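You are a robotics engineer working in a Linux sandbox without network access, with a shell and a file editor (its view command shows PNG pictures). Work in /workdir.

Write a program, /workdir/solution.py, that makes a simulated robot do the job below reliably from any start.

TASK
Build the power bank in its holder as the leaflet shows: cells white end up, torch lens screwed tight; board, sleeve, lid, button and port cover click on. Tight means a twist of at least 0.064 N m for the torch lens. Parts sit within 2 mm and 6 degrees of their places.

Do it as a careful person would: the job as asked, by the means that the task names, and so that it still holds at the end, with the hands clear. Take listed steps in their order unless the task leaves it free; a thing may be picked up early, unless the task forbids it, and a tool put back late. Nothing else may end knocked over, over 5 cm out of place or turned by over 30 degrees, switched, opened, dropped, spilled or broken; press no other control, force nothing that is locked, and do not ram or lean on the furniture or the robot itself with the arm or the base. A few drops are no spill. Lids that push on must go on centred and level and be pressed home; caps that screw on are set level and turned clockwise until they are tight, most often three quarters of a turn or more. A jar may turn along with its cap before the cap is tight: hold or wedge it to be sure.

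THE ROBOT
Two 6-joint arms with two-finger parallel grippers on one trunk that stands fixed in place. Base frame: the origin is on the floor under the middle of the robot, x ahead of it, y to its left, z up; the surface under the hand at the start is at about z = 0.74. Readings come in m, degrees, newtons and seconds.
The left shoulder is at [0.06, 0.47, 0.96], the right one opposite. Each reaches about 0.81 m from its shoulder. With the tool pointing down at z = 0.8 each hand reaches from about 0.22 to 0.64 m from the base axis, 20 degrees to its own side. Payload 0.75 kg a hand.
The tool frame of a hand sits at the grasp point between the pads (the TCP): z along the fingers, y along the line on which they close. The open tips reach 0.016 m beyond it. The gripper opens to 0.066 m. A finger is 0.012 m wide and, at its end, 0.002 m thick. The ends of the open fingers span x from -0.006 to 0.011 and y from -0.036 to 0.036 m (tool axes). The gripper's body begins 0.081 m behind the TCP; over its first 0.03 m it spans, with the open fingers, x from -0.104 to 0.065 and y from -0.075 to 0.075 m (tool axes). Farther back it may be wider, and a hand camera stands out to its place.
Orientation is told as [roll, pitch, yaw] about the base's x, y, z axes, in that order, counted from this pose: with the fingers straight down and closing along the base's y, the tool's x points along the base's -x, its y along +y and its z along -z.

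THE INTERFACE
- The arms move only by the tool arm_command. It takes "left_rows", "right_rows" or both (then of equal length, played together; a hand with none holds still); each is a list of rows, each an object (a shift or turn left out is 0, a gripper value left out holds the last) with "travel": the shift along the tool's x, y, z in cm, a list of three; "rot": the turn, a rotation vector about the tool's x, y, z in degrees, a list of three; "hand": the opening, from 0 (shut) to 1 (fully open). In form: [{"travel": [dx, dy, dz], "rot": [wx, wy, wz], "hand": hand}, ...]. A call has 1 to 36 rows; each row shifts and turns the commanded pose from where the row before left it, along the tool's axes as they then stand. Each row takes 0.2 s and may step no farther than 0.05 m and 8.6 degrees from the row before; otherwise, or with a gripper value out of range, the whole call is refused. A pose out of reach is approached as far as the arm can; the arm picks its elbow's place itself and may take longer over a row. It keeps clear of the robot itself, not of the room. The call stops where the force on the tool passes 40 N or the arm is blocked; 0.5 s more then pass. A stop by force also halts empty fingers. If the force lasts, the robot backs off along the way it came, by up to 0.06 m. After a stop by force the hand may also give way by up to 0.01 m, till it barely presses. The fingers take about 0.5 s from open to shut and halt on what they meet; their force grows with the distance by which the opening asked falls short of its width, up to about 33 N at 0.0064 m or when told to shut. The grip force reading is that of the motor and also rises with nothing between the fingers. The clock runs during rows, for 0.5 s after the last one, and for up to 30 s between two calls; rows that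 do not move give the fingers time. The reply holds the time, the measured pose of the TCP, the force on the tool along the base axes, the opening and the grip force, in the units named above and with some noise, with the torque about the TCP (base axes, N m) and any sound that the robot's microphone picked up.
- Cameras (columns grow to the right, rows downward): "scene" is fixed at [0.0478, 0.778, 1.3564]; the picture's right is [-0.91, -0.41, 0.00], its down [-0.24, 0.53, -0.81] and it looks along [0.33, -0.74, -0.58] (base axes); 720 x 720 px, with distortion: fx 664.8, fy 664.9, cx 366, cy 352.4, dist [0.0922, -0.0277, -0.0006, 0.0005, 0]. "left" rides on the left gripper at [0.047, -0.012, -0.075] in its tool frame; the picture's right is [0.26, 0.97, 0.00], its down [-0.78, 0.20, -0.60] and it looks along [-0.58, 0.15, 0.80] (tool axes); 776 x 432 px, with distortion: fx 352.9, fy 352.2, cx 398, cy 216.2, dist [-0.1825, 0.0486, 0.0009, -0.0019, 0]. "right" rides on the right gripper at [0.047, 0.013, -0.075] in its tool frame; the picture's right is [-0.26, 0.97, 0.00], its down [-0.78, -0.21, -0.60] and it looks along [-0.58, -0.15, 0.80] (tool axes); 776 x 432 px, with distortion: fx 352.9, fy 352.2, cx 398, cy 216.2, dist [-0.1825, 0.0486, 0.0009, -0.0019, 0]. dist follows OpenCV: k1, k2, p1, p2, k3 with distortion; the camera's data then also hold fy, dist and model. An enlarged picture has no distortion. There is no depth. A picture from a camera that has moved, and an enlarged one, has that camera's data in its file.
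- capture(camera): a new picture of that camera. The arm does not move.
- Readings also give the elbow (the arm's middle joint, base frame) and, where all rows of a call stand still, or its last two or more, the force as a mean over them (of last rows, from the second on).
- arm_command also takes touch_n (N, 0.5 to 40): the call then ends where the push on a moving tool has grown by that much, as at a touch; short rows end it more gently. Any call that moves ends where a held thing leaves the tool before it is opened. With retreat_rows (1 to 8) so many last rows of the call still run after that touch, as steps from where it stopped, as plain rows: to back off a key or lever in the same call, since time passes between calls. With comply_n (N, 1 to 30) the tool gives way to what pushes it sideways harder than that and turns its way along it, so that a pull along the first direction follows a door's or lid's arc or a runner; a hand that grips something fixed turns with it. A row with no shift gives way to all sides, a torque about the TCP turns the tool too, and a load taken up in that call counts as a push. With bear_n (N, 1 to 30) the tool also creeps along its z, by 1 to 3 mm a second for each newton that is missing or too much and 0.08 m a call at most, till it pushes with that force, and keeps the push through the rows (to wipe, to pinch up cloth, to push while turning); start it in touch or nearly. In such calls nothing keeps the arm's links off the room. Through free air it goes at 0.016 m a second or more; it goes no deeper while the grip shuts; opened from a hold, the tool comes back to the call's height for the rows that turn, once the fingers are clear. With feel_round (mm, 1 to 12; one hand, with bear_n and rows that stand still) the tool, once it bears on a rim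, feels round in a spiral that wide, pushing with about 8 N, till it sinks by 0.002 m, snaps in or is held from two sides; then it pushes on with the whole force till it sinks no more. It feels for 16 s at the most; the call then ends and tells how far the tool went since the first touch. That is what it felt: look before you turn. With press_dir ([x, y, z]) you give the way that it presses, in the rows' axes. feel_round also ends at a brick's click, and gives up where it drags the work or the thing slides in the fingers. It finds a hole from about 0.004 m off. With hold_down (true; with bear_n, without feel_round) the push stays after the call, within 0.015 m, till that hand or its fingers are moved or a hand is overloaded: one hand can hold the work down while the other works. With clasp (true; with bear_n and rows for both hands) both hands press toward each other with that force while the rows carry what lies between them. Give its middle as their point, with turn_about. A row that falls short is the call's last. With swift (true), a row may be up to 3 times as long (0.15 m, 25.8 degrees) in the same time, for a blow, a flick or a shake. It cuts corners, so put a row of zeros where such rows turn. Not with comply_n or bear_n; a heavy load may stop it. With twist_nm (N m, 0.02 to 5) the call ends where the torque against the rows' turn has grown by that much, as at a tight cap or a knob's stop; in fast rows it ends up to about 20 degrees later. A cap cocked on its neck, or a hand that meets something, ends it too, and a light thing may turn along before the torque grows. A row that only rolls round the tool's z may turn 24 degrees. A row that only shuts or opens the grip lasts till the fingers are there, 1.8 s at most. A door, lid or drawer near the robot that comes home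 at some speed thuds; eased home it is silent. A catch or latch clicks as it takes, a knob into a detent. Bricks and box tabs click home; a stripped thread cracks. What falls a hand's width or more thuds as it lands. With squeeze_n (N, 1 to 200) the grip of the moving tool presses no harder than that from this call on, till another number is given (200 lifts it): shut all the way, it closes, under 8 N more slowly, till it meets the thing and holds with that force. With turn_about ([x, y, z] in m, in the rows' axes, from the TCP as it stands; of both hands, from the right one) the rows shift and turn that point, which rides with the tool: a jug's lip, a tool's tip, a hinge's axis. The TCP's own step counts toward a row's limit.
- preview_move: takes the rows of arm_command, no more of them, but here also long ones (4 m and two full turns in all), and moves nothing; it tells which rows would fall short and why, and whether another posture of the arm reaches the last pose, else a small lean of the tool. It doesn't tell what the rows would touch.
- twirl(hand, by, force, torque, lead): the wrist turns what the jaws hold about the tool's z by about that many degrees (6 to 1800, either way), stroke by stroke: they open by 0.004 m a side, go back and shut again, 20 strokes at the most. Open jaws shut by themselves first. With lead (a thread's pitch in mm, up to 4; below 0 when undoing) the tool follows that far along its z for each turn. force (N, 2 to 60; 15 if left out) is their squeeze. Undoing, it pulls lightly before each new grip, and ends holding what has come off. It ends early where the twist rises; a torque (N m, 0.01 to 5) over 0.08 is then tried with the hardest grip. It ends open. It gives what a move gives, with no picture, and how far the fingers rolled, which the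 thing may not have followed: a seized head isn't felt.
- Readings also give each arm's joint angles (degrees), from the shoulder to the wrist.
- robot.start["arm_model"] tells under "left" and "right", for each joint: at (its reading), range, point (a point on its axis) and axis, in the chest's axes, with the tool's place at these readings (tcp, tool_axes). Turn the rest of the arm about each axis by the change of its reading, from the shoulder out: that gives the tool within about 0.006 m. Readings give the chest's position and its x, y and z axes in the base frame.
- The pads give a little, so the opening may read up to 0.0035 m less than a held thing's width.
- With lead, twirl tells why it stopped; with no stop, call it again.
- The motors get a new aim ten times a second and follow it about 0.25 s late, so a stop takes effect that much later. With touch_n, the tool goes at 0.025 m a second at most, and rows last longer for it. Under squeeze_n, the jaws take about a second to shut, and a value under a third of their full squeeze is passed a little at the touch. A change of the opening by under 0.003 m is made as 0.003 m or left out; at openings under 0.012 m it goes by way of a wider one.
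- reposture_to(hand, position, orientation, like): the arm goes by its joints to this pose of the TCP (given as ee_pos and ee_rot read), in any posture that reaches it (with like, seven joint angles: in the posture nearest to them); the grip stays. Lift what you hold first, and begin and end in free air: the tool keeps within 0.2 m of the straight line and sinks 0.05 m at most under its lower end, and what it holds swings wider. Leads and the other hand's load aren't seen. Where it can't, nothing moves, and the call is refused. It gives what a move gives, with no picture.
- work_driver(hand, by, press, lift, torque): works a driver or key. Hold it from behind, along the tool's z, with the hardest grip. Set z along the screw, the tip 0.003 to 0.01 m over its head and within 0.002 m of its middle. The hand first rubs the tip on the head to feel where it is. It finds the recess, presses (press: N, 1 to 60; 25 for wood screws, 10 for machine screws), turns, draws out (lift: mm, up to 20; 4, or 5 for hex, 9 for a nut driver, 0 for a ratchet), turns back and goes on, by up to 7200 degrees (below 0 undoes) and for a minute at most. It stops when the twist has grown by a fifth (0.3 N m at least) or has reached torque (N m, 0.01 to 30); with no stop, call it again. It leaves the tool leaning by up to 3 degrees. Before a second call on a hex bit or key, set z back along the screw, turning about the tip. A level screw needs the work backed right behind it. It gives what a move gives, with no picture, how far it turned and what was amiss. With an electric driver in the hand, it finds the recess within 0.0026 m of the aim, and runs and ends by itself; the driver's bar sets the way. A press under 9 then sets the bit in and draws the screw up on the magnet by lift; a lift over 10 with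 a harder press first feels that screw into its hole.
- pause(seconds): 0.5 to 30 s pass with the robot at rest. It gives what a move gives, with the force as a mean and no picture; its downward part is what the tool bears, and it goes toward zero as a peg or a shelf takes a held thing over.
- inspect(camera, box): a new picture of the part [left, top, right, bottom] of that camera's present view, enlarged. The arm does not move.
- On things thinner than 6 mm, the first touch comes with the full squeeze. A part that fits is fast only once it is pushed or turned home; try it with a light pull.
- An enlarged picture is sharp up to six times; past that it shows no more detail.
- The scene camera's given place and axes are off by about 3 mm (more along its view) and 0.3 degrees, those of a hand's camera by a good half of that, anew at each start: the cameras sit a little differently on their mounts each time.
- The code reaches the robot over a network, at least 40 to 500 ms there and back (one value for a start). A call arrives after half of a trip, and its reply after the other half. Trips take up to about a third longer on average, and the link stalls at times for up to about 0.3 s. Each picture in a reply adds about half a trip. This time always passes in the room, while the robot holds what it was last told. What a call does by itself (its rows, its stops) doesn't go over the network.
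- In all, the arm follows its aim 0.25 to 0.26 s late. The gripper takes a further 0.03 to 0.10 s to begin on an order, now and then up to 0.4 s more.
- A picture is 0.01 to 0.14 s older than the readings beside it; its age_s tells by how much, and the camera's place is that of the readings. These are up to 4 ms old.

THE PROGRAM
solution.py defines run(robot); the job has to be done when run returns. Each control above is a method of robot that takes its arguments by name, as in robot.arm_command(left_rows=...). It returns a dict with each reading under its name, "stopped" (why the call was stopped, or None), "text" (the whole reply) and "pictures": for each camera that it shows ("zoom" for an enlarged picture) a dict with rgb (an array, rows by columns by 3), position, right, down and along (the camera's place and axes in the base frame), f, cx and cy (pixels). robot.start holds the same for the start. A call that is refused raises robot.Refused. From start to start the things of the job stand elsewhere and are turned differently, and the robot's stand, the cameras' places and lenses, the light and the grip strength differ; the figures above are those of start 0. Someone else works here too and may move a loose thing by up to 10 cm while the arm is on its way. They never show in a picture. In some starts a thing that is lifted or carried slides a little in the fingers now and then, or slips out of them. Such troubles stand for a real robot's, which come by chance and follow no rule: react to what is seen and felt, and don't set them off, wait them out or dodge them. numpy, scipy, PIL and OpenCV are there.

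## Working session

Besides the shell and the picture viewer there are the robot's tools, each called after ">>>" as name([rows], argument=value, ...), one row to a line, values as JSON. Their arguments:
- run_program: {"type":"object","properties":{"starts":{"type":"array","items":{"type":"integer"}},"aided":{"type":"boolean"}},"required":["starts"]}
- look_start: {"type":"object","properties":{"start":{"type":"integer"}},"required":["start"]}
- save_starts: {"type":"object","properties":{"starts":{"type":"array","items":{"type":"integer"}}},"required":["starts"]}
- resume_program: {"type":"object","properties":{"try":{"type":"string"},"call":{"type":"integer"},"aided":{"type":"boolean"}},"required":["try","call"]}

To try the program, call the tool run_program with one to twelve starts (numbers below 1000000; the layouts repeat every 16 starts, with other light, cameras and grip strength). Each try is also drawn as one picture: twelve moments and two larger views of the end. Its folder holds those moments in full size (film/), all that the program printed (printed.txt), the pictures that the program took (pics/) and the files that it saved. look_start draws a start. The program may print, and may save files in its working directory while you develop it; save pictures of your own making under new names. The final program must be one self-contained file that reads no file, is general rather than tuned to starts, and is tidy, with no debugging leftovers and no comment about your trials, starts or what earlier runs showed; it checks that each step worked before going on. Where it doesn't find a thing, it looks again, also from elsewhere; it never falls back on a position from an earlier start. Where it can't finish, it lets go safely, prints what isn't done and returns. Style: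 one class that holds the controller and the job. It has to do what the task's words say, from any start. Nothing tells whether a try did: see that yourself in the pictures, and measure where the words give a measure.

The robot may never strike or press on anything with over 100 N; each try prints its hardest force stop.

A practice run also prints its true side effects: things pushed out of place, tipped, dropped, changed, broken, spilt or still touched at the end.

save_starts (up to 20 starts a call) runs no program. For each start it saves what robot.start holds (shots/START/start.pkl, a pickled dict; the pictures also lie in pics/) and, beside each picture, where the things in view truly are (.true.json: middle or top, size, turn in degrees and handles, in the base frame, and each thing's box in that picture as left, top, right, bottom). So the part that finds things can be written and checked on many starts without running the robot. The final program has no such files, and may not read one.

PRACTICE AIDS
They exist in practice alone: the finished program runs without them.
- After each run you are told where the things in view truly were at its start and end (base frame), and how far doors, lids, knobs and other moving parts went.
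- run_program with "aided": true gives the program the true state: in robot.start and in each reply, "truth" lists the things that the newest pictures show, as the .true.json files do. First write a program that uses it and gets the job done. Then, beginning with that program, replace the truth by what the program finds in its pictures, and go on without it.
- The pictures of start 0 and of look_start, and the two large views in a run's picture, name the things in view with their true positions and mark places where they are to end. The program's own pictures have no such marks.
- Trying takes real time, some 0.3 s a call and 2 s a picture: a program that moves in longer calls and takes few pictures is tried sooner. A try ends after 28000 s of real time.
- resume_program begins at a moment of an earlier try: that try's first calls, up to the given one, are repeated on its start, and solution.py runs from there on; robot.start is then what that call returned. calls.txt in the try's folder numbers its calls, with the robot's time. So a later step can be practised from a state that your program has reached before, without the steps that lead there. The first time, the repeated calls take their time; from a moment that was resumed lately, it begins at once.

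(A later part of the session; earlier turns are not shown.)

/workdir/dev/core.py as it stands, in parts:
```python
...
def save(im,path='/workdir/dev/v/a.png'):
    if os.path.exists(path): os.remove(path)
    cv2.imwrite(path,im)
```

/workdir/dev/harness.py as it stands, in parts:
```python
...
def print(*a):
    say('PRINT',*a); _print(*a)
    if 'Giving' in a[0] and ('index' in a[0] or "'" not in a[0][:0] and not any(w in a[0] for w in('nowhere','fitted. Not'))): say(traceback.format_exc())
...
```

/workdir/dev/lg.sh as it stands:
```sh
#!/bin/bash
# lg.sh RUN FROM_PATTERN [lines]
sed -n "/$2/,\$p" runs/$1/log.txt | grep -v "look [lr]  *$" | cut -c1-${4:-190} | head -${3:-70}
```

```bash
cd /workdir; ls runs/041_start162/film runs/038_start138/film; ls runs/041_start162/pics | tail -5; tail -5 runs/041_start162/calls.txt; dev/lg.sh 038_start138 "attach button" 60 160 | cut -c1-160;  dev/lg.sh 038_start144 "attach button" 60 160 | cut -c1-160
```

```text
runs/038_start138/film:
00_0s.png
01_55s.png
02_128s.png
03_206s.png
04_338s.png
05_466s.png
06_709s.png
07_929s.png
08_1151s.png
09_1417s.png
10_1659s.png
11_1938s.png

runs/041_start162/film:
00_0s.png
01_54s.png
02_121s.png
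03_190s.png
04_310s.png
05_425s.png
06_660s.png
07_858s.png
08_1055s.png
09_1299s.png
10_1524s.png
11_1860s.png
992_left.png
995_left.json
995_left.png
998_left.json
998_left.png
1004 1850.6 s arm_command
1005 1852.2 s arm_command
1006 1852.4 s capture
1007 1853.6 s reposture_to
1008 1860.2 s arm_command
864 1867s attach button width 11.4 30.8
866 1868s look l button:21/0.95/3 hand[1.0 -0.4 -0.2 -0.0 -0.0 0.0]
869 1878s look l lid:70/0.96/0 button:21/0.86/0 hand[1.0 -0.4 -0.2 -0.0 -0.0 0.0]
871 1881s look l lid:63/0.95/1 button:21/0.86/1 hand[1.0 -0.4 -0.2 -0.0 -0.0 0.0]
    f 872 [0.4 -1.1 1.1 -0.1 -0.0 -150.9] F [-1.9 1.1 4.5]
    f 873 [0.3 -0.6 1.1 -0.1 -0.1 -151.1] F [1.3 -1.9 2.4]
   push 26
    p 874 [-0.3 0.1 -0.3] F [3.1 -2.5 10.0]
    p 875 [-0.1 0.2 -0.4] F [4.6 -3.6 16.0]
    p 876 [-0.3 0.1 -0.6] F [0.7 -0.6 18.6]
   ! 877 ['heard: snap']
    p 877 [-0.1 0.4 -1.0] F [4.1 -2.6 23.8]
   ! 878 ['heard: pop']
    p 878 [-0.4 -0.3 -0.1] F [1.6 -0.7 1.2]
879 1894s look l lid:58/0.98/1 button:18/1.00/0 hand[1.0 -0.4 -0.2 -0.0 -0.0 0.0]
   ! 880 ['heard: snap']
    f 880 [-0.1 -0.5 1.1 0.1 0.2 -152.1] F [-3.0 0.5 0.1]
882 1897s look l lid:92/0.96/0 button:34/0.94/2 
885 1906s look l lid:101/0.98/0 button:27/1.00/2 
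889 1914s steer 3 [2.3 -1.3 2.4 -0.2 -0.5 -0.2] [0.4 0.1 0.1 0.1 -0.0 0.1]
   push 26
    p 891 [-0.0 0.1 -0.2] F [2.0 -1.6 7.6]
    p 892 [-0.1 0.3 -0.4] F [1.9 -1.4 12.2]
    p 893 [-0.3 0.5 -0.7] F [4.3 -2.8 20.3]
    p 894 [-0.1 0.7 -0.8] F [4.0 -1.8 25.1]
    p 895 [-0.1 0.0 -0.2] F [0.5 -0.4 3.6]
898 1928s look l lid:109/1.00/0 button:29/1.00/1 
898 1928s REL button [0.0 -0.9 2.3 0.9 0.0 -0.1] snapped
898 1928s SEC button True [0.0 -0.9 2.3 0.9 0.0 -0.1]
PRINT The power bank is built.
left err [-0.1 -0.2 -0.3 -1.3 -0.2 -1.7] [3.1 0.3 -0.0 -0.1 0.4 -0.0] [-0.1 0.0 0.1 -0.0 -0.0 -0.0] [-0.1 -1.1 -0.4 -0.0 0.1 -0.0]
right err [-1.7 0.6 0.0 4.4 0.0 2.4] [-0.7 -7.5 1.0 0.5 -0.5 -0.1] [-0.1 0.2 0.1 0.0 0.0 -0.0] [-1.9 1.5 2.6 -0.1 -0.1 -0.1]
900 1937s END cpu 137
914 1552s attach button width 11.6 32.8
916 1554s look l button:21/1.00/2 hand[-0.6 0.5 -0.5 -0.0 -0.0 0.0]
919 1562s look l lid:82/1.00/1 button:21/0.95/1 hand[-0.6 0.5 -0.5 -0.0 -0.0 0.0]
921 1563s look l lid:78/1.00/0 button:24/0.96/2 hand[-0.0 0.4 -1.9 -0.2 -0.4 0.0]
    f 922 [-0.3 0.2 1.6 -0.1 0.1 45.4] F [-2.5 2.4 5.6]
   push 26
    p 923 [-0.1 0.0 -0.2] F [1.5 -0.4 8.9]
    p 924 [-0.5 0.5 -0.5] F [0.8 -1.0 15.0]
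    p 925 [-0.4 0.4 -0.6] F [1.4 -2.3 21.5]
    p 926 [-0.4 0.4 -0.7] F [1.5 -1.1 24.5]
    p 927 [-0.3 0.5 -0.3] F [1.3 -1.1 3.2]
928 1571s look l lid:75/1.00/2 button:13/0.92/0 hand[-0.1 0.4 -1.9 -0.2 -0.4 0.0]
   ! 929 ['heard: snap']
    f 929 [-1.2 0.2 1.5 0.0 0.0 45.4] F [1.1 -1.2 0.7]
931 1574s look l lid:95/1.00/1 button:27/0.93/0 
934 1581s look l lid:122/0.68/0 button:25/1.00/0 
936 1584s steer 1 [0.2 -0.7 0.9 0.2 0.2 -0.1]
   push 26
    p 938 [-0.2 0.2 -0.1] F [0.3 -0.4 10.2]
    p 939 [-0.4 0.3 -0.3] F [0.8 -0.6 14.9]
    p 940 [-0.5 0.5 -0.4] F [0.0 1.0 18.5]
    p 941 [-0.3 0.4 -0.7] F [2.3 -1.5 28.4]
    p 942 [-0.8 1.0 0.4] F [-1.6 1.3 -0.2]
945 1595s look l lid:135/0.67/0 button:29/1.00/1 
945 1595s REL button [0.4 -1.0 2.3 0.4 -0.3 -0.0] snapped
945 1595s SEC button True [0.4 -1.0 2.3 0.4 -0.3 -0.0]
PRINT The power bank is built.
left err [0.4 0.4 0.5 -1.3 -0.2 -3.1] [0.7 1.5 -0.3 -0.1 -0.7 0.0] [0.1 -0.1 -0.0 -0.0 -0.0 -0.0] [0.7 1.6 2.7 0.0 -0.0 0.0]
right err [-0.2 0.6 -0.0 0.3 1.2 2.5] [3.0 1.7 0.7 0.2 -0.5 -0.0] [0.0 -0.0 -0.2 0.0 0.0 0.0] [-2.3 0.4 1.8 -0.0 -0.1 0.1]
948 1605s END cpu 151
```

```bash
cd /workdir; python3 - <<'E'
from PIL import Image
ims=[]
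for d,n in (('038_start138',898),('038_start144',945),('041_start162',1006),('041_start160',739),('041_start163',860),('041_start161',902)):
    im=Image.open(f'runs/{d}/pics/{n:03d}_left.png') if __import__('os').path.exists(f'runs/{d}/pics/{n:03d}_left.png') else Image.open(f'runs/{d}/pics/{n:03d}_right.png')
    ims.append(im.crop((200,130,520,400)).resize((640,540),Image.LANCZOS))
W=Image.new('RGB',(1920,1080))
for k,im in enumerate(ims): W.paste(im,(640*(k%3),540*(k//3)))
W.save('dev/v/b.png')
E
```

```text
Traceback (most recent call last):
  File "<stdin>", line 4, in <module>
FileNotFoundError: [Errno 2] No such file or directory: 'runs/038_start138/pics/898_right.png'
```

View /workdir/dev/v/b.png

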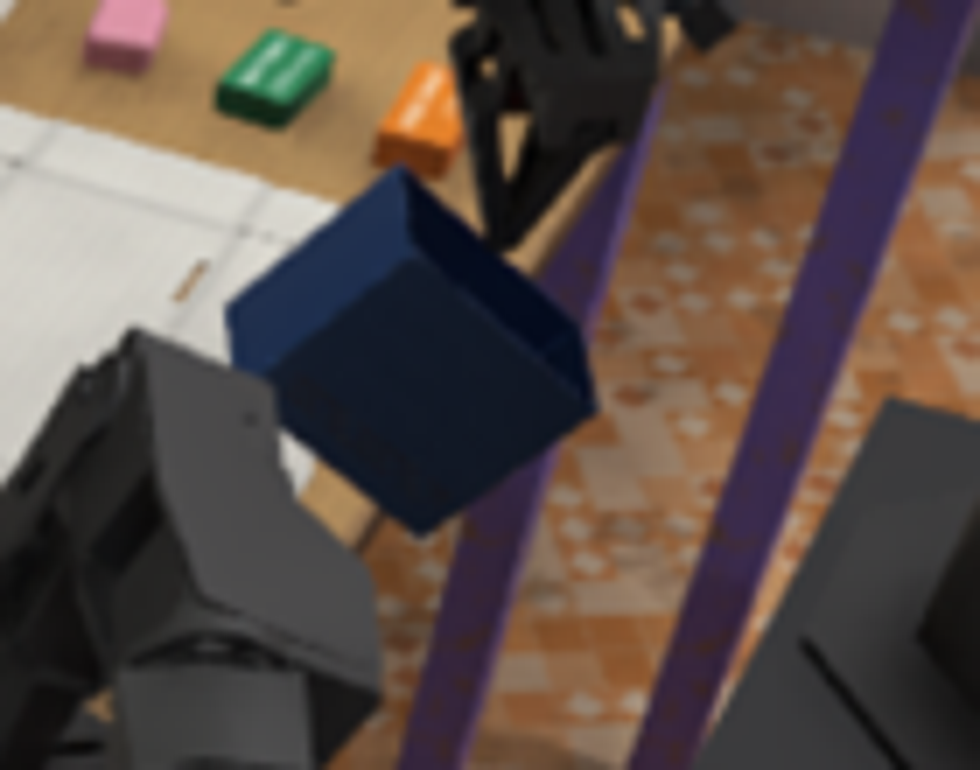

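```bash
cd /workdir; ls runs/038_start138/pics | sort -n | tail -4; ls runs/041_start162/pics | sort -n | tail -4; python3 - <<'E'
from PIL import Image
import glob,re
ims=[]
for d in ('038_start138','038_start144','041_start162','041_start160','041_start163','041_start161'):
    f=max(glob.glob(f'runs/{d}/pics/*.png'),key=lambda p:int(re.findall(r'(\d+)_\w+.png',p)[0]))
    print(f)
    im=Image.open(f)
    ims.append(im.crop((200,150,480,390)).resize((630,540),Image.LANCZOS))
W=Image.new('RGB',(1890,1080))
for k,im in enumerate(ims): W.paste(im,(630*(k%3),540*(k//3)))
W.save('dev/v/b.png')
E
```

```text
947_left.json
947_left.png
960_left.json
960_left.png
1066_left.json
1066_left.png
1069_left.json
1069_left.png
runs/038_start138/pics/960_left.png
runs/038_start144/pics/1005_left.png
runs/041_start162/pics/1069_left.png
runs/041_start160/pics/793_left.png
runs/041_start163/pics/920_left.png
runs/041_start161/pics/963_left.png
```

View /workdir/dev/v/b.png

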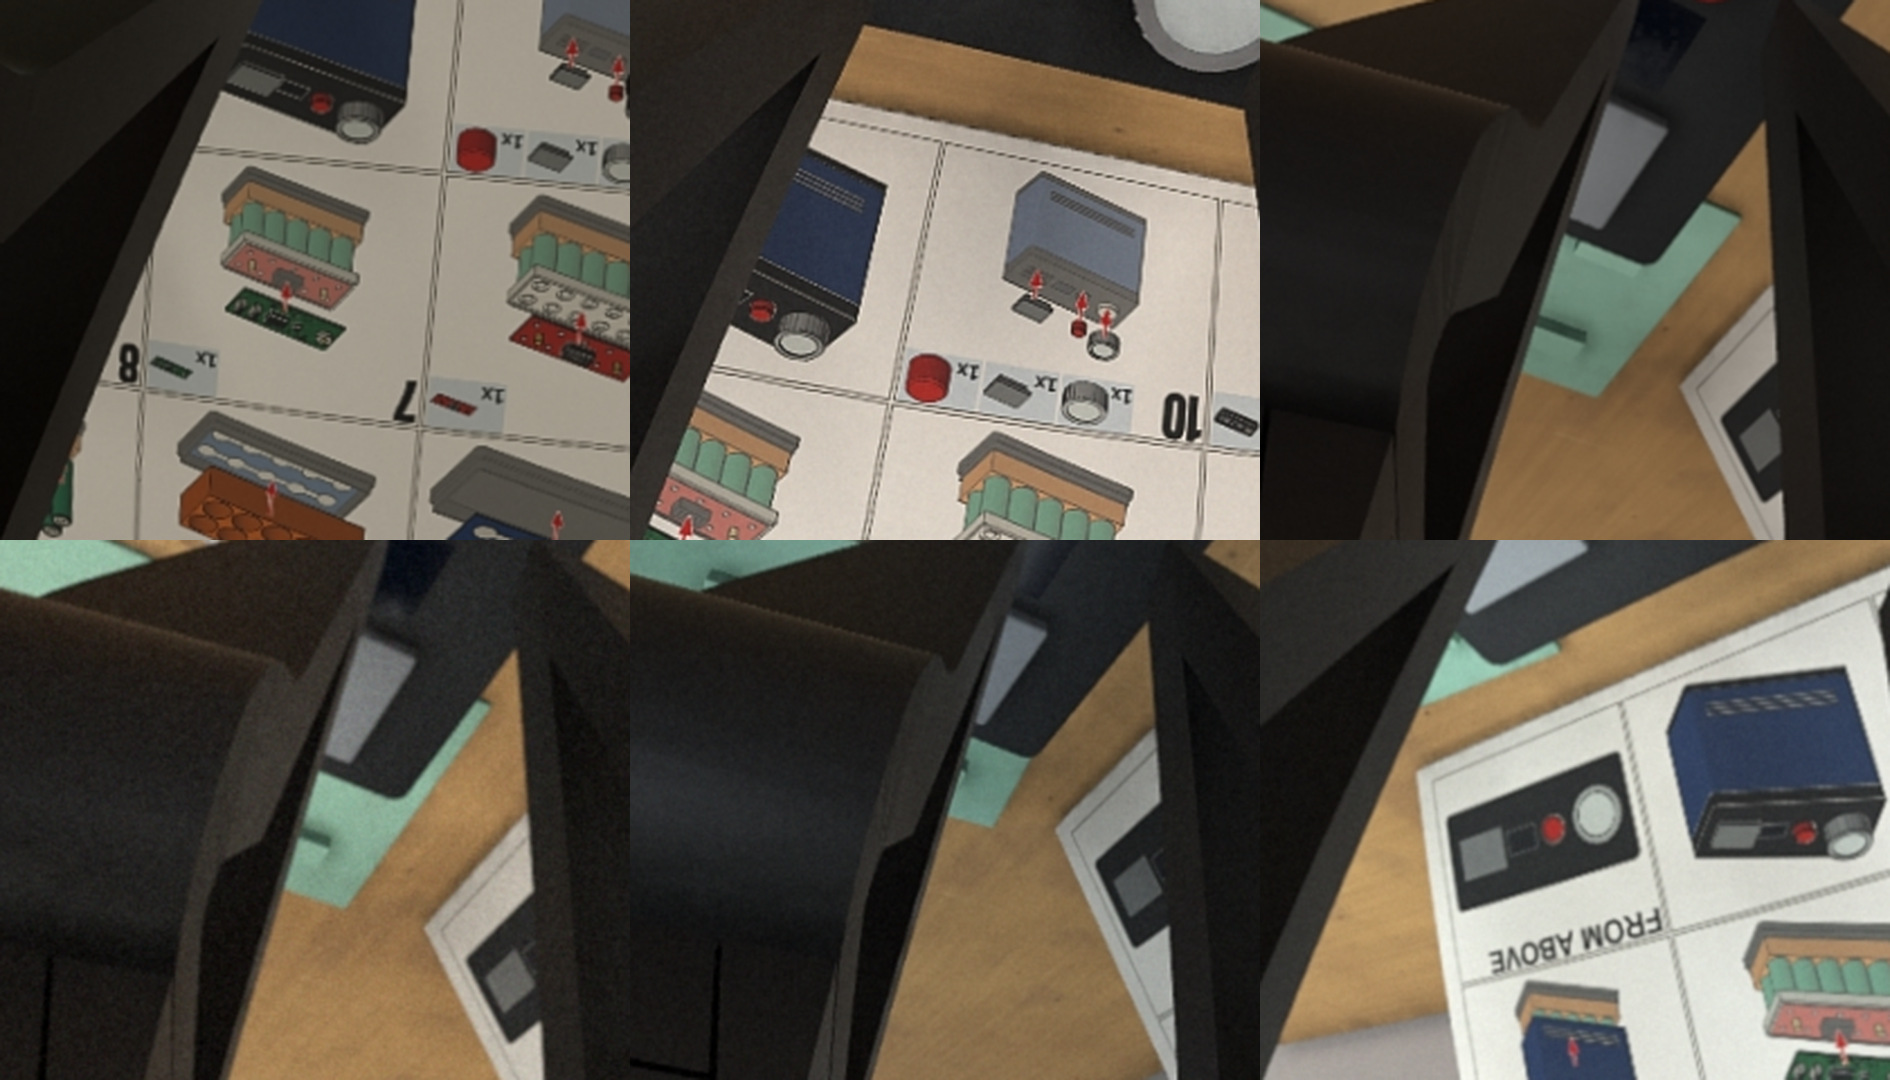

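```bash
cd /workdir; python3 - <<'E'
from PIL import Image
import glob,re,numpy as np
from scipy import ndimage as N
ims=[]
for d in ('038_start138','038_start144','041_start162','041_start160','041_start163','041_start161'):
    f=max(glob.glob(f'runs/{d}/pics/*.png'),key=lambda p:int(re.findall(r'(\d+)_\w+.png',p)[0]))
    im=Image.open(f).convert('RGB'); a=np.array(im).astype(float)
    m=(a[...,0]>2.2*a[...,1])&(a[...,0]>2.2*a[...,2])&(a[...,0]>50)
    m[200:]=0
    l,n=N.label(m); k=np.argmax(N.sum(m,l,range(1,n+1)))+1
    y,x=N.center_of_mass(l==k)
    c=im.crop((int(x)-50,int(y)-40,int(x)+50,int(y)+40)).resize((500,400),Image.LANCZOS)
    c=Image.fromarray((255*(np.array(c)/255)**0.55).astype('uint8'))
    ims.append(c)
for d in ('038_start138','038_start144','041_start162'):
    im=Image.open(f'runs/{d}/film.png').convert('RGB')
    ims.append(im.crop((260,700,460,860)).resize((500,400),Image.LANCZOS))
W=Image.new('RGB',(1500,1200))
for k,im in enumerate(ims): W.paste(im,(500*(k%3),400*(k//3)))
W.save('dev/v/b.png')
E
```

```text
(no output)
```

View /workdir/dev/v/b.png

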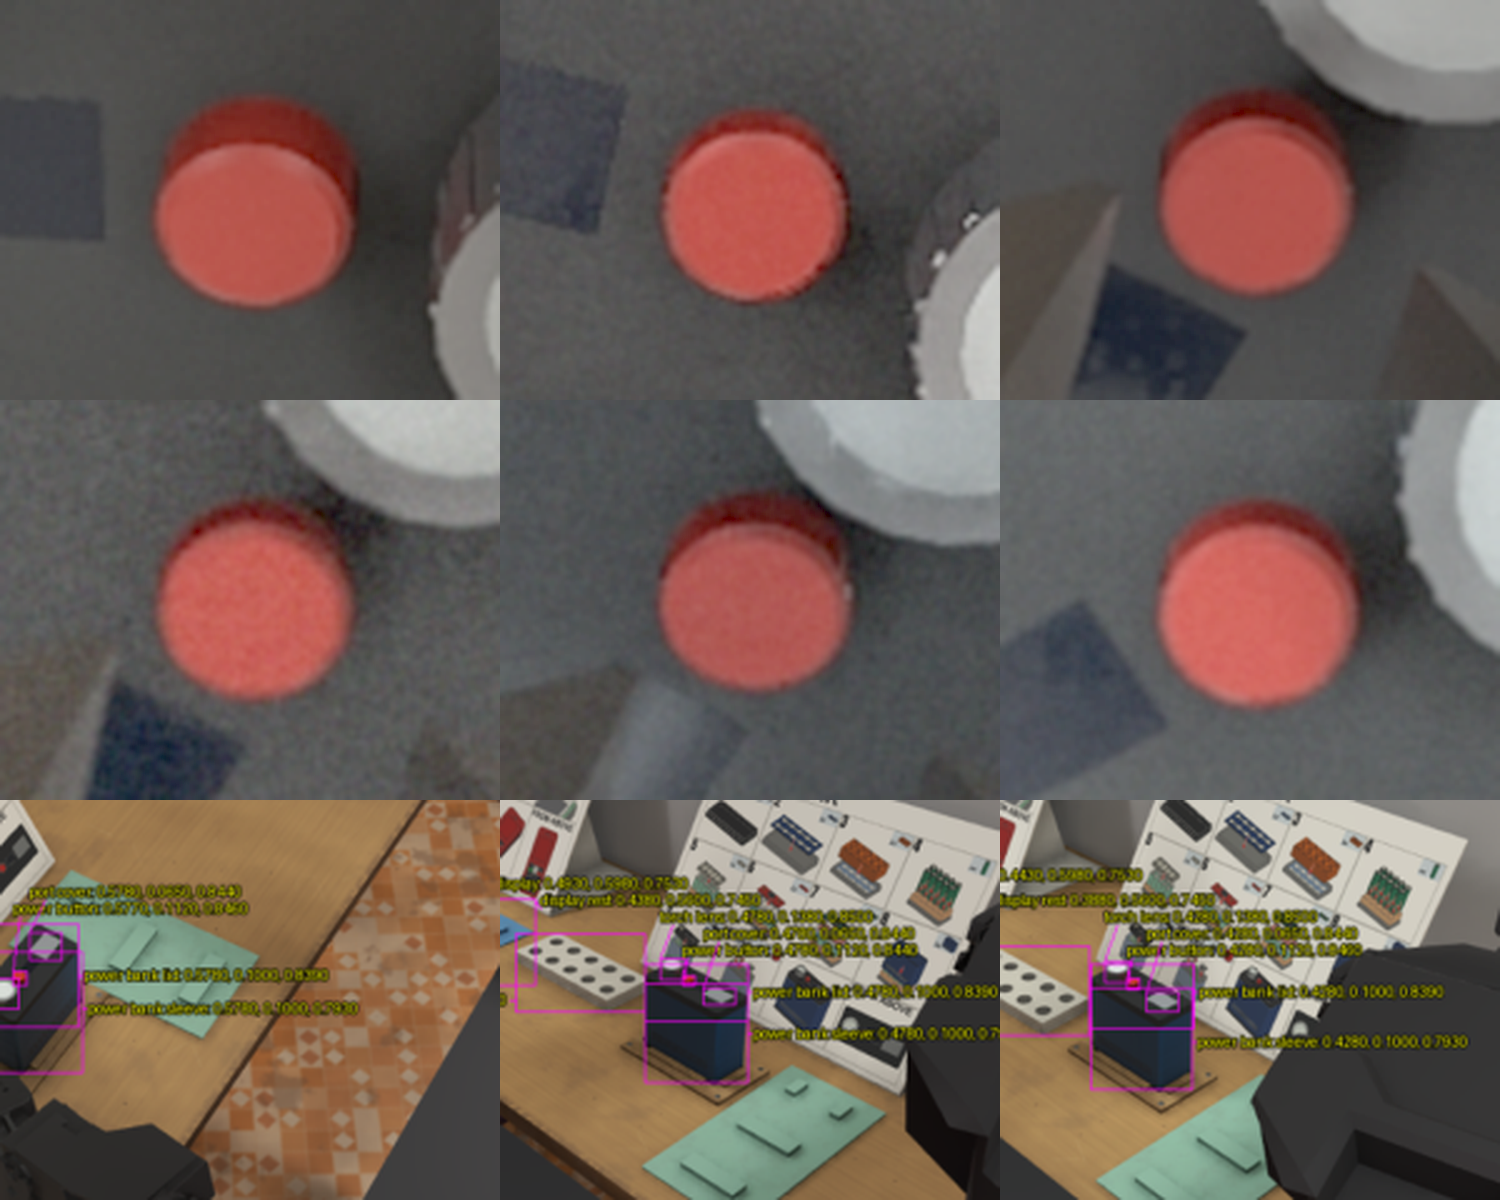

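```bash
cd /workdir; for d in runs/03[3-9]_* runs/04*; do [ -f $d/log.txt ] || continue; n=$(grep -c "passed its limit" $d/log.txt); [ $n -gt 0 ] && echo "$d force stops $n"; done; echo; grep -l "lens can't be centred" runs/*/printed.txt; echo early; for d in runs/03[0-9]_* runs/041*; do [ -f $d/log.txt ] || continue; grep ' stroke ' $d/log.txt | awk -v d=$d '{t+=$4; if($5=="True" && t<560 && !p){print d, "early stop at", t; p=1}} END{if(t>1000) print d,"long",t}'; done; grep -c "SEC lens False" runs/03[5-9]*/log.txt runs/041*/log.txt | grep -v ":0"; cat dev/harness.py | head -120
```

```text
runs/034_start96 force stops 19
runs/034_start97 force stops 2
runs/035_start116 force stops 37
runs/037_start124 force stops 13
runs/041_start164 force stops 18

runs/035_start116/printed.txt
runs/041_start164/printed.txt
early
runs/031_start84 long 1504
runs/031_start91 long 1269
runs/032_start100 long 1494
runs/035_start116 long 1664
runs/035_start119 long 1430
runs/035_start120 long 1643
runs/035_start122 long 1295
runs/036_start132 long 1128
runs/036_start135 long 1310
runs/038_start145 long 1202
runs/039_start150 long 1258
runs/039_start159 long 1170
runs/035_start113/log.txt:1
runs/035_start116/log.txt:1
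runs/035_start120/log.txt:1
runs/041_start164/log.txt:1

import pickle,time,os,json,traceback
np.set_printoptions(suppress=True,precision=2,linewidth=200)
U6=np.r_[[1000]*3,[1/DEG]*3]
LOG=[None]
def say(*a):
    if LOG[0] is None: LOG[0]=open('log.txt','w')
    LOG[0].write(' '.join(map(str,a))+'\n'); LOG[0].flush()
_print=print
def print(*a):
    say('PRINT',*a); _print(*a)
    if 'Giving' in a[0] and ('index' in a[0] or "'" not in a[0][:0] and not any(w in a[0] for w in('nowhere','fitted. Not'))): say(traceback.format_exc())
def fmt(v): return '['+' '.join('%.1f'%x for x in v)+']'
def fp(T):
    if tilt_of(T)>0.4: return fmt(T[:3,3]*1000)+' axis '+str(T[:3,2])
    return fmt(np.r_[T[:3,3]*1000,rotation_vector(T[:3,:3]@rot_z(-yaw_of(T)))[:2]/DEG,yaw_of(T)/DEG])
CAP=[1e9]
class Proxy:
    def __init__(s,robot,n=0): s.r=robot; s.start=robot.start; s.n=n; s.Refused=robot.Refused; s.tape=open('tape.pkl','wb'); s.keep('start',{},robot.start)
    def keep(s,name,kw,r):
        r=dict(r); r['pictures']={k:{a:b for a,b in p.items() if a!='rgb'} for k,p in r.get('pictures',{}).items()}
        pickle.dump((s.n,name,kw,r),s.tape); s.tape.flush()
    def __getattr__(s,name):
        def call(**kw):
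            try: r=getattr(s.r,name)(**kw)
            except s.Refused as e: say('   ! refused',name,e); raise
            s.n+=1; s.keep(name,kw,r)
            if r.get('t',0)>CAP[0]: raise TimeoutError('cap')
            extra=[l[:110] for l in r.get('text','').split('\n') if l and not l.startswith(('left_','right_','chest','t:','left joints','right joints','stops so far'))]
            if extra and name not in('capture','inspect'): say('   !',s.n,extra)
            return r
        return call
def cpu(): return time.process_time()
class Traced(Builder):
    def t(s): return '%d %.0fs'%(s.robot.n,s.reply['t'])
    def look(s,arm,*a,**k):
        v=super().look(arm,*a,**k)
        if s.things: say(s.t(),'look',arm.name[0],' '.join('%s%s:%d/%.2f/%.0f'%(t.kind,'' if t.seen.good else '?',t.seen.count,t.seen.share,t.seen.surprise) for t in s.things if t.seen and (t is arm.held or any(t is w for w in s.watched) or t.seen.count>25 and (not t.seen.good or t.seen.surprise>15))),'hand'+fmt(difference(inverse(arm.held.in_hand),arm.held.in_hand0)*U6) if arm.held else '')
        s.snap(arm,v); return v
    def snap(s,arm,v):
        with open('views.pkl','ab') as f: pickle.dump((s.robot.n,arm.name,v.pose,s.reply[arm.name+'_width'],nudged(arm.mount,arm.error[MOUNT]),[(t.kind,t.pose,t.seen and t.seen.good,t is arm.held) for t in s.things]),f)
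    def attach(s,arm,part,*a):
        super().attach(arm,part,*a); part.in_hand0=inverse(part.in_hand); say(s.t(),'attach',part.kind,'width %.1f'%(s.reply[arm.name+'_width']*1000),s.reply[arm.name+'_gripper_force'])
    def steer(s,arm,goal,slack,point=TIP_MIDDLE,*a,**k):
        s.watch=(goal,point); s.misses=[]
        try: r=super().steer(arm,goal,slack,point,*a,**k)
        finally: s.watch=None
        say(s.t(),'steer',len(s.misses),' '.join(s.misses[-2:])); return r
    def correct(s,arm,miss,point):
        if s.watch: s.misses.append(fmt(miss*U6))
        super().correct(arm,miss,point)
    watch=None; carry=None; pushing=None
    def send(s,arm,*a,**k):
        r=super().send(arm,*a,**k); s.trace(arm); return r
    def trace(s,arm):
        if s.pushing is not None: say('    p',s.robot.n,fmt((apply(s.tool(arm),s.pushing[0])-s.pushing[1])*1000),'F',fmt(s.reply[arm.name+'_ft_force']))
        elif s.watch is None and s.carry is not None and arm.held is s.carry.part:
            D=inverse(s.canted(s.carry.task))@arm.held.pose
            if D[2,3]<s.carry.task.top+0.002 and np.hypot(*D[:2,3])<0.01: say('    f',s.robot.n,fp(D),'F',fmt(s.reply[arm.name+'_ft_force']))
    def push(s,arm,task,force,point,*a):
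        s.pushing=(point,apply(s.tool(arm),point)); say('   push',force)
        try: super().push(arm,task,force,point,*a)
        finally: s.pushing=None
    def plan(s,part,task):
        c0=cpu(); c=s.carry=super().plan(part,task)
        if not c: say(s.t(),'PLAN',part.kind,fp(part.pose),'NONE cpu %.1f'%(cpu()-c0)); s.checkpoint('none%d'%s.robot.n); return c
        say(s.t(),'PLAN',c.part.kind,fp(c.part.pose),c.arm.name,'direct%s'%('/%.0f'%(c.task.cant/DEG) if c.task.cant else '') if c.task.base else 'relay '+fp(c.task.offset),'cost %.1f lean %.0f at'%(c.cost,c.grip.lean/DEG),fmt(apply(c.grip.pose,c.grip.pad)*1000),'cpu %.1f'%(cpu()-c0)); return c
    def early_fetch(s):
        c=super().early_fetch()
        if c: say(s.t(),'EARLY PLAN',c.part.kind,fp(c.part.pose),c.arm.name,fp(c.task.offset),'cost %.1f lean %.0f'%(c.cost,c.grip.lean/DEG))
        return c
    def place(s,carry):
        s.carry=carry; part=carry.part; super().place(carry); say(s.t(),'REL',part.kind,fp(inverse(s.goal(carry.task))@part.pose),s.snapped*'snapped')
    def secure(s,part,task):
        n=s.robot.n; r=super().secure(part,task)
        if s.robot.n>n or r and task.force: say(s.t(),'SEC',part.kind,r,fp(inverse(s.goal(task))@part.pose))
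        return r
    def drag(s,part,spot,by):
        say(s.t(),'DRAG',part.kind,fp(part.pose),fmt(spot*1000),fmt(by*1000)); super().drag(part,spot,by); say(s.t(),'  now',fp(part.pose))
    def stroke(s,arm,task,twist):
        r=super().stroke(arm,task,twist); say(s.t(),'stroke %.0f'%(r[0]/DEG),r[1],s.reply[arm.name+'_torque'],twist); return r
    def survey(s,*a,**k):
        r=super().survey(*a,**k); say(s.t(),'SURVEY',' '.join('%s%s'%(t.kind,(t.pose[:2,3]*1000).round().astype(int)) for t in s.things),'MISSING',[k for k in SIGNS if s.missing(k)]); return r
    def search_round(s,kind,near,*a):
        s.checkpoint('round%d'%s.robot.n); say(s.t(),'ROUND',kind,fp(near)); c0=cpu(); r=super().search_round(kind,near,*a); say(s.t(),'FOUND' if r else 'NOT FOUND',fp(s.things[-1].pose) if r else '','cpu %.0f'%(cpu()-c0)); return r
    def discover_fallen(s,views,near):
        r=super().discover_fallen(views,near)
        if r:
            c=s.things[-1]; say('  ends',[[None if (w:=whiteness(v,"cell",e,s.solids([c]))) is None else round(float(w),2) for v in views] for e in both_ways_up("cell",middle_of("cell",c.pose),c.pose[:3,:3])])
        return r
    def install(s,kind,*a):
        s.checkpoint(kind); return super().install(kind,*a)
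    def absent_cells(s):
        r=super().absent_cells(); say(s.t(),'AUDIT absent',len(r)); return r
    def checkpoint(s,name):
        d={k:v for k,v in s.__dict__.items() if k not in('robot','reply')}
        pickle.dump((s.robot.n,d,{k:v for k,v in s.reply.items() if k!='pictures'}),open('ck_%s.pkl'%name,'wb'))
    def report(s):
        for a in s.arms: say(a.name,'err',fmt(a.error[JOINTS]/DEG),fmt(a.error[BASE]*U6),fmt(a.error[DRIFT]*U6),fmt(a.error[MOUNT]*U6))
def run(robot):
    s=Traced(Proxy(robot))
    try: s.build()
    except Exception: say(traceback.format_exc()); _print('FAILED at',s.t())
    s.checkpoint('end'); s.report(); say(s.t(),'END cpu %.0f'%cpu())
```

```bash
cd /workdir; for d in 035_start113 035_start116 035_start120; do echo == $d; dev/lg.sh $d "REL lens" 400 150 | grep -E "stroke|SEC|PRINT|REL|PLAN|look.*lens" | cut -c1-120 | head -48 | awk '{printf "%s | ", $0} END{print ""}' | cut -c1-3000; done; for d in 034_start96 034_start97 037_start124; do echo == $d; grep -B6 -m1 "passed its limit" runs/$d/log.txt | cut -c1-140; cat runs/$d/printed.txt | head -8; done
```

```text
== 035_start113
754 1395s REL lens [-1.4 0.1 3.7 -1.8 -10.6 0.6]  | 754 1395s PLAN lens [527.9 148.3 847.8 -10.6 1.8 -89.5] left direct cost 1.3 lean 8 at [0.0 -0.0 8.4] cpu 0.2 | 757 1404s look l lid:83/0.96/6 lens:72/0.99/7  | 759 1406s look l lid:67/1.00/0 lens:72/0.89/0  | 767 1420s look l lid:68/1.00/0 lens:65/0.88/0 hand[0.3 0.1 -0.1 0.0 0.2 0.0] | 771 1430s look l lid:77/0.86/4 lens:65/0.83/0 hand[0.3 0.1 -0.1 0.0 0.2 0.0] | 773 1432s look l lid:98/0.89/11 lens:65/0.86/0 hand[0.3 0.1 -0.1 0.0 0.2 0.0] | 782 1445s look l lid:126/0.73/0 lens:72/0.89/7  | 782 1445s REL lens [-1.4 -0.6 4.1 -0.7 -1.9 0.0]  | 786 1458s look l lid:91/0.60/19 lens:72/0.96/8  | 789 1468s stroke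 120 False [0.07, 0.02, 0.01] | 793 1476s look l lid:93/0.55/6 lens:72/0.96/8  | 793 1476s SEC lens False [3.7 -0.3 2.4 0.0 -0.3 0.0] | 793 1476s PLAN lens [527.6 143.4 846.5 -0.3 -0.0 -89.8] left direct cost 1.5 lean 8 at [0.0 -0.0 8.4] cpu 0.2 | 796 1482s look l lid:96/0.97/6 lens:72/0.88/0  | 798 1484s look l lid:72/0.97/1 lens:72/0.89/0  | 804 1493s look l lid:61/0.36/1 lens:64/0.88/6 hand[-1.6 -0.1 -1.2 0.1 -3.8 -0.0] | 808 1510s look l lid?:76/0.07/2 lens:64/0.94/3 hand[-2.4 0.0 0.1 0.1 -10.5 -0.0] | 810 1511s look l lid?:82/0.04/0 lens:64/0.95/1 hand[-2.4 0.0 0.1 0.1 -10.5 -0.0] | 816 1521s look l lid?:69/0.28/26 lens:64/0.97/3 hand[-2.4 0.0 0.1 0.1 -10.5 -0.0] | 822 1530s look l lid?:64/0.17/27 lens:64/0.95/5 hand[-2.4 0.0 0.1 0.1 -10.5 -0.0] | 828 1539s look l lid?:69/0.29/9 lens:64/0.89/6 hand[-2.4 0.0 0.1 0.1 -10.5 -0.0] | 833 1546s look l lid?:75/0.25/6 lens:65/0.80/13 hand[-2.4 0.0 0.1 0.1 -10.5 -0.0] | 839 1554s look l lid?:69/0.20/9 lens:65/0.91/14 hand[-2.4 0.0 0.1 0.1 -10.5 -0.0] | 844 1560s look l lid?:69/0.20/9 lens:65/0.89/1 hand[-2.0 0.1 -0.9 0.1 -11.5 -0.0] | 850 1568s look l lid?:66/0.23/3 lens:65/0.89/1 hand[-2.0 0.1 -0.9 0.1 -11.5 -0.0] | 856 1576s look l lid?:66/0.23/3 lens:65/0.88/1 hand[-2.0 0.1 -0.9 0.1 -11.5 -0.0] | 863 1586s look l lid?:68/0.21/4 lens:65/0.82/3 hand[-2.0 0.1 -0.9 0.1 -11.5 -0.0] | 866 1590s look l lid?:66/0.18/5 lens:65/0.88/3 hand[-2.0 0.1 -0.9 0.1 -11.5 -0.0] | 872 1599s look l lid?:66/0.12/2 lens:65/0.91/3 hand[-2.0 0.1 -0.9 0.1 -11.5 -0.0] | 877 1605s look l lid?:69/0.17/1 lens:65/0.83/6 hand[-2.0 0.1 -0.9 0.1 -11.5 -0.0] | 882 1612s look l lid?:67/0.22/4 lens:65/0.80/7 hand[-2.0 0.1 -0.9 0.1 -11.5 -0.0] | 887 1618s look l lid?:75/0.25/1 lens:65/0.80/9 hand[-2.0 0.1 -0.9 0.1 -11.5 -0.0] | 890 1622s look l lid?:69/0.22/1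 lens:65/0.89/9 hand[-2.0 0.1 -0.9 0.1 -11.5 -0.0] | 895 1628s look l lid?:68/0.16/3 lens:65/0.83/10 hand[-2.0 0.1 -0.9 0.1 -11.5 -0.0] | 901 1636s look l lid?:66/0.20/3 lens:66/0.82/13 hand[-2.0 0.1 -0.9 0.1 -11.5 -0.0] | PRINT Trying again: the lens doesn't go on. | 906 1650s look l lens:65/0.97/4 hand[-2.0 0.1 -0.9 0.1 -11.5 -0.0] | 908 1653s look l lens:65/0.97/5 hand[-2.0 0.1 -0.9 0.1 -11.5 -0.0] | 910 1655s look l lens:65/0.95/4 hand[-2.0 0.1 -0.9 0.1 -11.5 -0.0] | 915 1662s look l lens:72/0.89/1  | 915 1662s REL lens [
== 035_start116
693 1421s REL lens [0.0 -0.1 3.4 0.0 -0.2 -0.0]  | 697 1432s look l lid:80/0.97/0 lens:72/0.72/0  | 701 1448s stroke 120 False [-0.07, -0.13, 0.09] | 705 1459s look l lid:75/0.97/0 lens:72/0.68/2  | 711 1478s stroke 120 False [-0.05, -0.03, 0.01] | 715 1489s look l lid:76/0.99/3 lens:72/0.69/1  | 719 1505s stroke 120 False [-0.04, -0.06, 0.1] | 723 1516s look l lid:79/0.95/0 lens:72/0.71/1  | 726 1530s stroke 120 False [-0.05, -0.12, 0.07] | 730 1540s look l lid:79/0.99/0 lens?:72/0.47/12  | 734 1557s stroke 120 False [-0.02, -0.05, 0.1] | 738 1568s look l lid:76/0.97/0 lens:72/0.65/0  | 741 1581s stroke 120 False [-0.04, -0.02, 0.16] | 745 1592s look l lid:76/0.97/1 lens?:72/0.33/3  | 749 1601s stroke 24 True [-0.16, -0.05, 0.01] | 753 1608s look l lid:81/0.96/0 lens?:72/0.38/3  | 756 1621s stroke 119 False [-0.09, -0.08, 0.19] | 760 1632s look l lid:81/0.98/11 lens:72/0.68/0  | 763 1647s stroke 120 False [-0.04, -0.08, 0.22] | 767 1658s look l lid:74/1.00/4 lens?:72/0.32/3  | 770 1671s stroke 119 False [-0.06, -0.03, 0.18] | 774 1682s look l lid:79/0.97/2 lens:72/0.69/0  | 778 1692s stroke 31 True [-0.12, -0.07, -0.08] | 782 1699s look l lid:77/0.97/7 lens:72/0.74/0  | 785 1711s stroke 119 False [-0.04, -0.09, 0.24] | 789 1722s look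 l lid:81/0.98/7 lens:72/0.74/0  | 792 1735s stroke 119 False [-0.05, 0.03, 0.16] | 796 1746s look l lid:79/0.97/4 lens:72/0.75/0  | 801 1766s stroke 120 False [-0.02, -0.07, 0.18] | 805 1777s look l lid:80/0.99/4 lens:72/0.72/0  | 810 1790s stroke 53 True [-0.15, -0.07, 0.04] | 814 1799s look l lid:82/0.93/7 lens:72/0.68/0  | 820 1819s stroke 120 False [0.0, -0.1, 0.19] | 824 1830s look l lid:76/1.00/6 lens?:72/0.32/3  | 824 1830s SEC lens False [-0.0 0.0 0.0 0.0 0.0 0.0] | 824 1830s PLAN lens [526.3 40.3 844.2 0.0 -0.0 -90.0] left direct cost 2.7 lean -24 at [-0.0 -0.0 8.4] cpu 0.1 | 827 1837s look l lid:144/0.67/2 lens:72/1.00/0  | 829 1840s look l lid:98/0.54/2 lens:72/0.90/1  | 834 1848s look l lid?:98/0.03/0 lens?:65/0.49/6 hand[0.0 0.0 0.0 0.0 0.0 0.0] | 836 1851s look l lid?:140/0.15/12 lens?:65/0.35/4 hand[0.0 0.0 0.0 0.0 0.0 0.0] | PRINT Trying again: the lens isn't where it should be. | 840 1860s look l lid?:0/0.00/0 lens:64/0.75/0 hand[0.2 0.1 0.2 -0.3 0.2 -0.0] | 843 1865s look l lid?:0/0.00/0 lens?:64/0.17/4 hand[0.2 0.1 0.2 -0.3 0.2 -0.0] | 846 1870s look l lid?:4/0.25/0 lens:66/0.85/2 hand[-0.0 -0.6 -2.5 6.4 -4.4 -0.2] | 861 1895s look l lid?:5/0.00/0 lens:65/0.80/5 hand[-1.6 -2.0 -2.9 11.7 -10.8 -0.1] | 876 1919s look l lid?:33/0.00/0 lens:64/0.84/7 hand[-3.5 -4.0 -3.3 18.9 -18.2 0.1] | 891 1944s look l lid?:118/0.08/1 lens:36/0.83/24 hand[-3.9 -4.4 -5.2 24.1 -23.5 0.3] | 906 1968s look l lid?:25/0.20/0 lens?:64/0.48/1 hand[-3.9 -4.4 -5.2 24.1 -23.5 0.3] | 
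== 035_start120
591 1050s REL lens [0.0 -0.1 3.2 0.0 -0.1 0.0]  | 598 1073s look r lid:58/1.00/1 lens:72/0.78/1  | 603 1089s stroke 121 False [0.14, -0.09, 0.02] | 607 1099s look r lid:56/0.98/7 lens:72/0.74/2  | 612 1116s stroke 120 False [0.11, -0.03, 0.07] | 616 1125s look r lid:56/0.98/3 lens:72/0.76/1  | 619 1135s stroke 120 False [0.04, -0.11, 0.07] | 623 1145s look r lid:57/0.96/1 lens:72/0.78/1  | 626 1155s stroke 120 False [0.14, -0.03, 0.06] | 630 1165s look r lid:59/0.97/2 lens:72/0.79/1  | 636 1183s stroke 120 False [0.02, -0.03, 0.01] | 640 1192s look r lid:58/0.98/1 lens:72/0.83/1  | 645 1206s stroke 120 False [0.1, -0.05, 0.16] | 649 1216s look r lid:60/0.98/1 lens:72/0.83/1  | 652 1227s stroke 120 False [0.08, -0.01, 0.09] | 656 1236s look r lid:60/0.98/12 lens:72/0.82/1  | 659 1251s stroke 120 False [0.07, -0.03, 0.14] | 663 1261s look r lid:58/0.98/2 lens:72/0.79/1  | 671 1283s stroke 120 False [0.12, 0.04, 0.18] | 675 1293s look r lid:60/0.98/5 lens:72/0.78/1  | 679 1309s stroke 120 False [0.0, -0.05, 0.15] | 683 1320s look r lid:61/1.00/2 lens:72/0.81/1  | 686 1332s stroke 120 False [0.06, -0.03, 0.15] | 690 1342s look r lid:62/0.98/1 lens:72/0.82/1  | 695 1351s stroke 11 True [0.13, -0.12, -0.06] | 699 1356s look r lid:61/1.00/6 lens:72/0.78/1  | 707 1377s stroke 120 False [0.1, 0.0, 0.12] | 711 1387s look r lid:62/0.98/4 lens:72/0.78/1  | 719 1410s stroke 120 False [0.11, -0.07, 0.15] | 723 1419s look r lid:60/0.98/2 lens:72/0.82/1  | 727 1425s stroke 3 True [-0.09, 0.16, 0.11] | 731 1430s look r lid:64/0.98/8 lens:72/0.79/1  | 737 1443s stroke 45 True [0.05, -0.15, -0.05] | 741 1450s look r lid:64/1.00/6 lens:72/0.76/1  | 741 1450s SEC lens False [0.7 -0.1 -0.0 0.3 -1.5 -0.0] | 741 1450s PLAN lens [478.9 -18.4 843.7 -1.5 -0.3 -90.8] right direct cost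 2.6 lean -16 at [0.0 -0.0 8.2] cpu 0.2 | 744 1456s look r lid:131/0.82/0 lens:72/0.99/1  | 747 1463s look r lid:65/0.97/0 lens:72/0.64/1  | 753 1474s stroke 10 True [0.1, -0.11, 0.0] | 757 1478s look r lid:65/0.98/3 lens:72/0.68/2  | 762 1488s stroke 13 True [0.1, -0.07, -0.07] | 764 1490s SEC lens True [0.0 0.0 0.0 0.0 0.0 0.0] | 764 1490s PLAN cover [538.2 163.0 740.6 -3.7 3.7 122.0] left relay [298.6 -40.0 740.0 0.0 0.0 60.0] cost 9.7 lean -8 at  | 795 1547s REL cover [-0.1 0.1 -2.0 0.1 -1.0 0.4]  | 795 1547s PLAN cover [298.5 -40.0 738.0 0.9 -0.4 60.4] right direct cost 1.8 lean 0 at [0.0 0.0 6.7] cpu 0.1 | 802 1569s PLAN cover [296.4 -37.7 738.6 0.8 -0.7 60.2] right direct cost 1.8 lean 0 at [0.0 0.0 6.7] cpu 0.1 | 826 1606s REL cover [0.0 0.1 1.2 -0.1 0.4 -0.2] snapped | 826 1606s SEC cover True [0.0 0.1 1.2 -0.1 0.4 -0.2] | 
== 034_start96
145 300s look r lid?:204/0.18/4 
145 300s FOUND [482.8 -247.9 765.2] axis [ 0.42 -0.91 -0.  ] cpu 1
145 300s PLAN sleeve [482.8 -247.9 765.2] axis [ 0.42 -0.91 -0.  ] right relay [335.7 40.0 740.0 0.0 0.0 0.0] cost 17.4 lean 32 at [56.2 -0.
149 316s look r holder?:36/0.42/1 lid?:102/0.30/4 sleeve:226/0.83/7 
151 318s look r lid?:214/0.24/1 sleeve:246/0.73/12 
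153 321s look r blue?:74/0.39/0 lid?:275/0.38/23 sleeve:264/0.70/8 
   ! 155 ['stopped in row 6 (right hand): the force on the tool passed its limit at 40 N (the readings are from after the']
== 034_start97
257 514s steer 1 [-0.3 -1.0 0.1 -0.2 0.1 0.1]
258 515s attach button width 11.6 33.0
260 517s look r button:23/1.00/3 hand[-2.7 -1.4 -8.6 -11.8 20.7 0.0]
263 526s look r button:23/0.87/2 hand[-2.6 -1.4 -7.2 -12.1 22.0 0.1]
265 530s look r button:24/0.96/6 hand[-2.6 -1.4 -7.2 -12.1 22.0 0.1]
267 532s look r deep?:45/0.51/0 button:23/0.87/1 hand[-2.6 -1.4 -7.2 -12.1 22.0 0.1]
   ! 268 ['stopped in row 6 (right hand): the force on the tool passed its limit at 41 N (the readings are from after the']
== 037_start124
189 376s look r  
189 376s SURVEY deep[361  84] blue[348 -75] red[436 -75] holder[476 100] shallow[ 348 -225] rack[485 305] lid[ 466 -292] board[524 -75] cell
TROUBLE OUTER sleeve the sleeve is nowhere to be seen
192 413s look r lid:190/0.74/0 
194 415s look r lid?:188/0.08/0 
196 417s look r lid:188/0.76/2 
   ! 197 ['stopped in row 7 (right hand): the force on the tool passed its limit at 40 N (the readings are from after the']
```

```bash
cd /workdir; cat runs/038*/log.txt runs/039*/log.txt runs/041*/log.txt | grep "^   !" | sed -E 's/^   ! [0-9]+ //; s/[0-9]+/N/g' | cut -c1-120 | sort | uniq -c | sort -rn | head -20; sed -n 1,30p src/a_geom.py; cat runs/038*/printed.txt runs/039*/printed.txt runs/041*/printed.txt | sort | uniq -c | sort -rn
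```

```text
    175 ['heard: snap']
     75 ['stopped in row N (left hand): the torque grew by the amount asked; the commanded pose is now the measured one']
     19 ['left hand out of reach, approached as far as the arm can: row N (row N: joint N at its end (N is at the should']
     14 ['stopped in row N (left hand): the force on the tool passed its limit at N N (the readings are from after the ']
     11 ['stopped in row N (left hand): the held thing left the tool; the commanded pose is now the measured one']
      7 ['stopped in row N (right hand): the torque grew by the amount asked; the commanded pose is now the measured one']
      7 ['stopped in row N (right hand): the held thing left the tool; the commanded pose is now the measured one']
      2 ['stopped in row N (left hand): the force on the tool passed its limit at N N (the readings are from after the']
      2 ['heard: thud', 'stopped in row N (left hand): the held thing left the tool; the commanded pose is now the measured one'
      1 ['left hand out of reach, approached as far as the arm can: row N (row N: joint N at its end (N is at the should', 'stop
      1 ['left hand out of reach, approached as far as the arm can: row N (row N: joint N at its end (N is at the shou', 'stoppe
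      1 ['heard: thud, thud']
      1 ['heard: pop']
      1    ! refused reposture_to it found no way there; nothing moved
"""Builds the power bank in its holder, steering both arms by what their cameras see."""
import re
from contextlib import suppress
from functools import cache
from types import SimpleNamespace as Record

import cv2
import numpy as np
from scipy.ndimage import map_coordinates, uniform_filter
from scipy.spatial.transform import Rotation

MM = 0.001
DEG = np.pi / 180
HANDS = ("left", "right")
DOWN = np.diag([-1.0, 1.0, -1.0])
UP = np.array([0.0, 0.0, 1.0])


def changed(record, **fields):
    return Record(**vars(record) | fields)


# ---------------------------------------------------------------- poses

def rotation(vector):
    return cv2.Rodrigues(np.asarray(vector, float))[0]


def rotation_vector(R):
    half = 0.5 * np.array([R[2, 1] - R[1, 2], R[0, 2] - R[2, 0], R[1, 0] - R[0, 1]])
     34 The power bank is built.
      6 Trying again: the cell slipped in the fingers.
      4 Trying again: the deep isn't where it should be.
      3 Trying again: the lid slipped in the fingers.
      3 Trying again: the cover isn't where it should be.
      3 Trying again: the cell left the fingers.
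      2 Trying again: the shallow isn't where it should be.
      2 Trying again: the board doesn't go on.
      2 Trying again: the blue slipped in the fingers.
      1 While putting it aside: the lens can't be centred.
      1 Trying again: the sleeve slipped in the fingers.
      1 Trying again: the sleeve left the fingers.
      1 Trying again: the sleeve doesn't go on.
      1 Trying again: the shallow left the fingers.
      1 Trying again: the lens left the fingers.
      1 Trying again: the lens isn't where it should be.
      1 Trying again: the cover slipped in the fingers.
      1 Trying again: the cover doesn't go on.
      1 Trying again: the cell isn't where it should be.
      1 Trying again: the board slipped in the fingers.
      1 Trying again: the board isn't where it should be.
      1 Trying again: no hand can bring the cell to its place.
      1 Giving up: the sleeve is nowhere to be seen. Not fitted: sleeve, lid, lens, cover, button.
      1 Giving up: the lens is nowhere to be seen. Not fitted: lens, cover, button.
```

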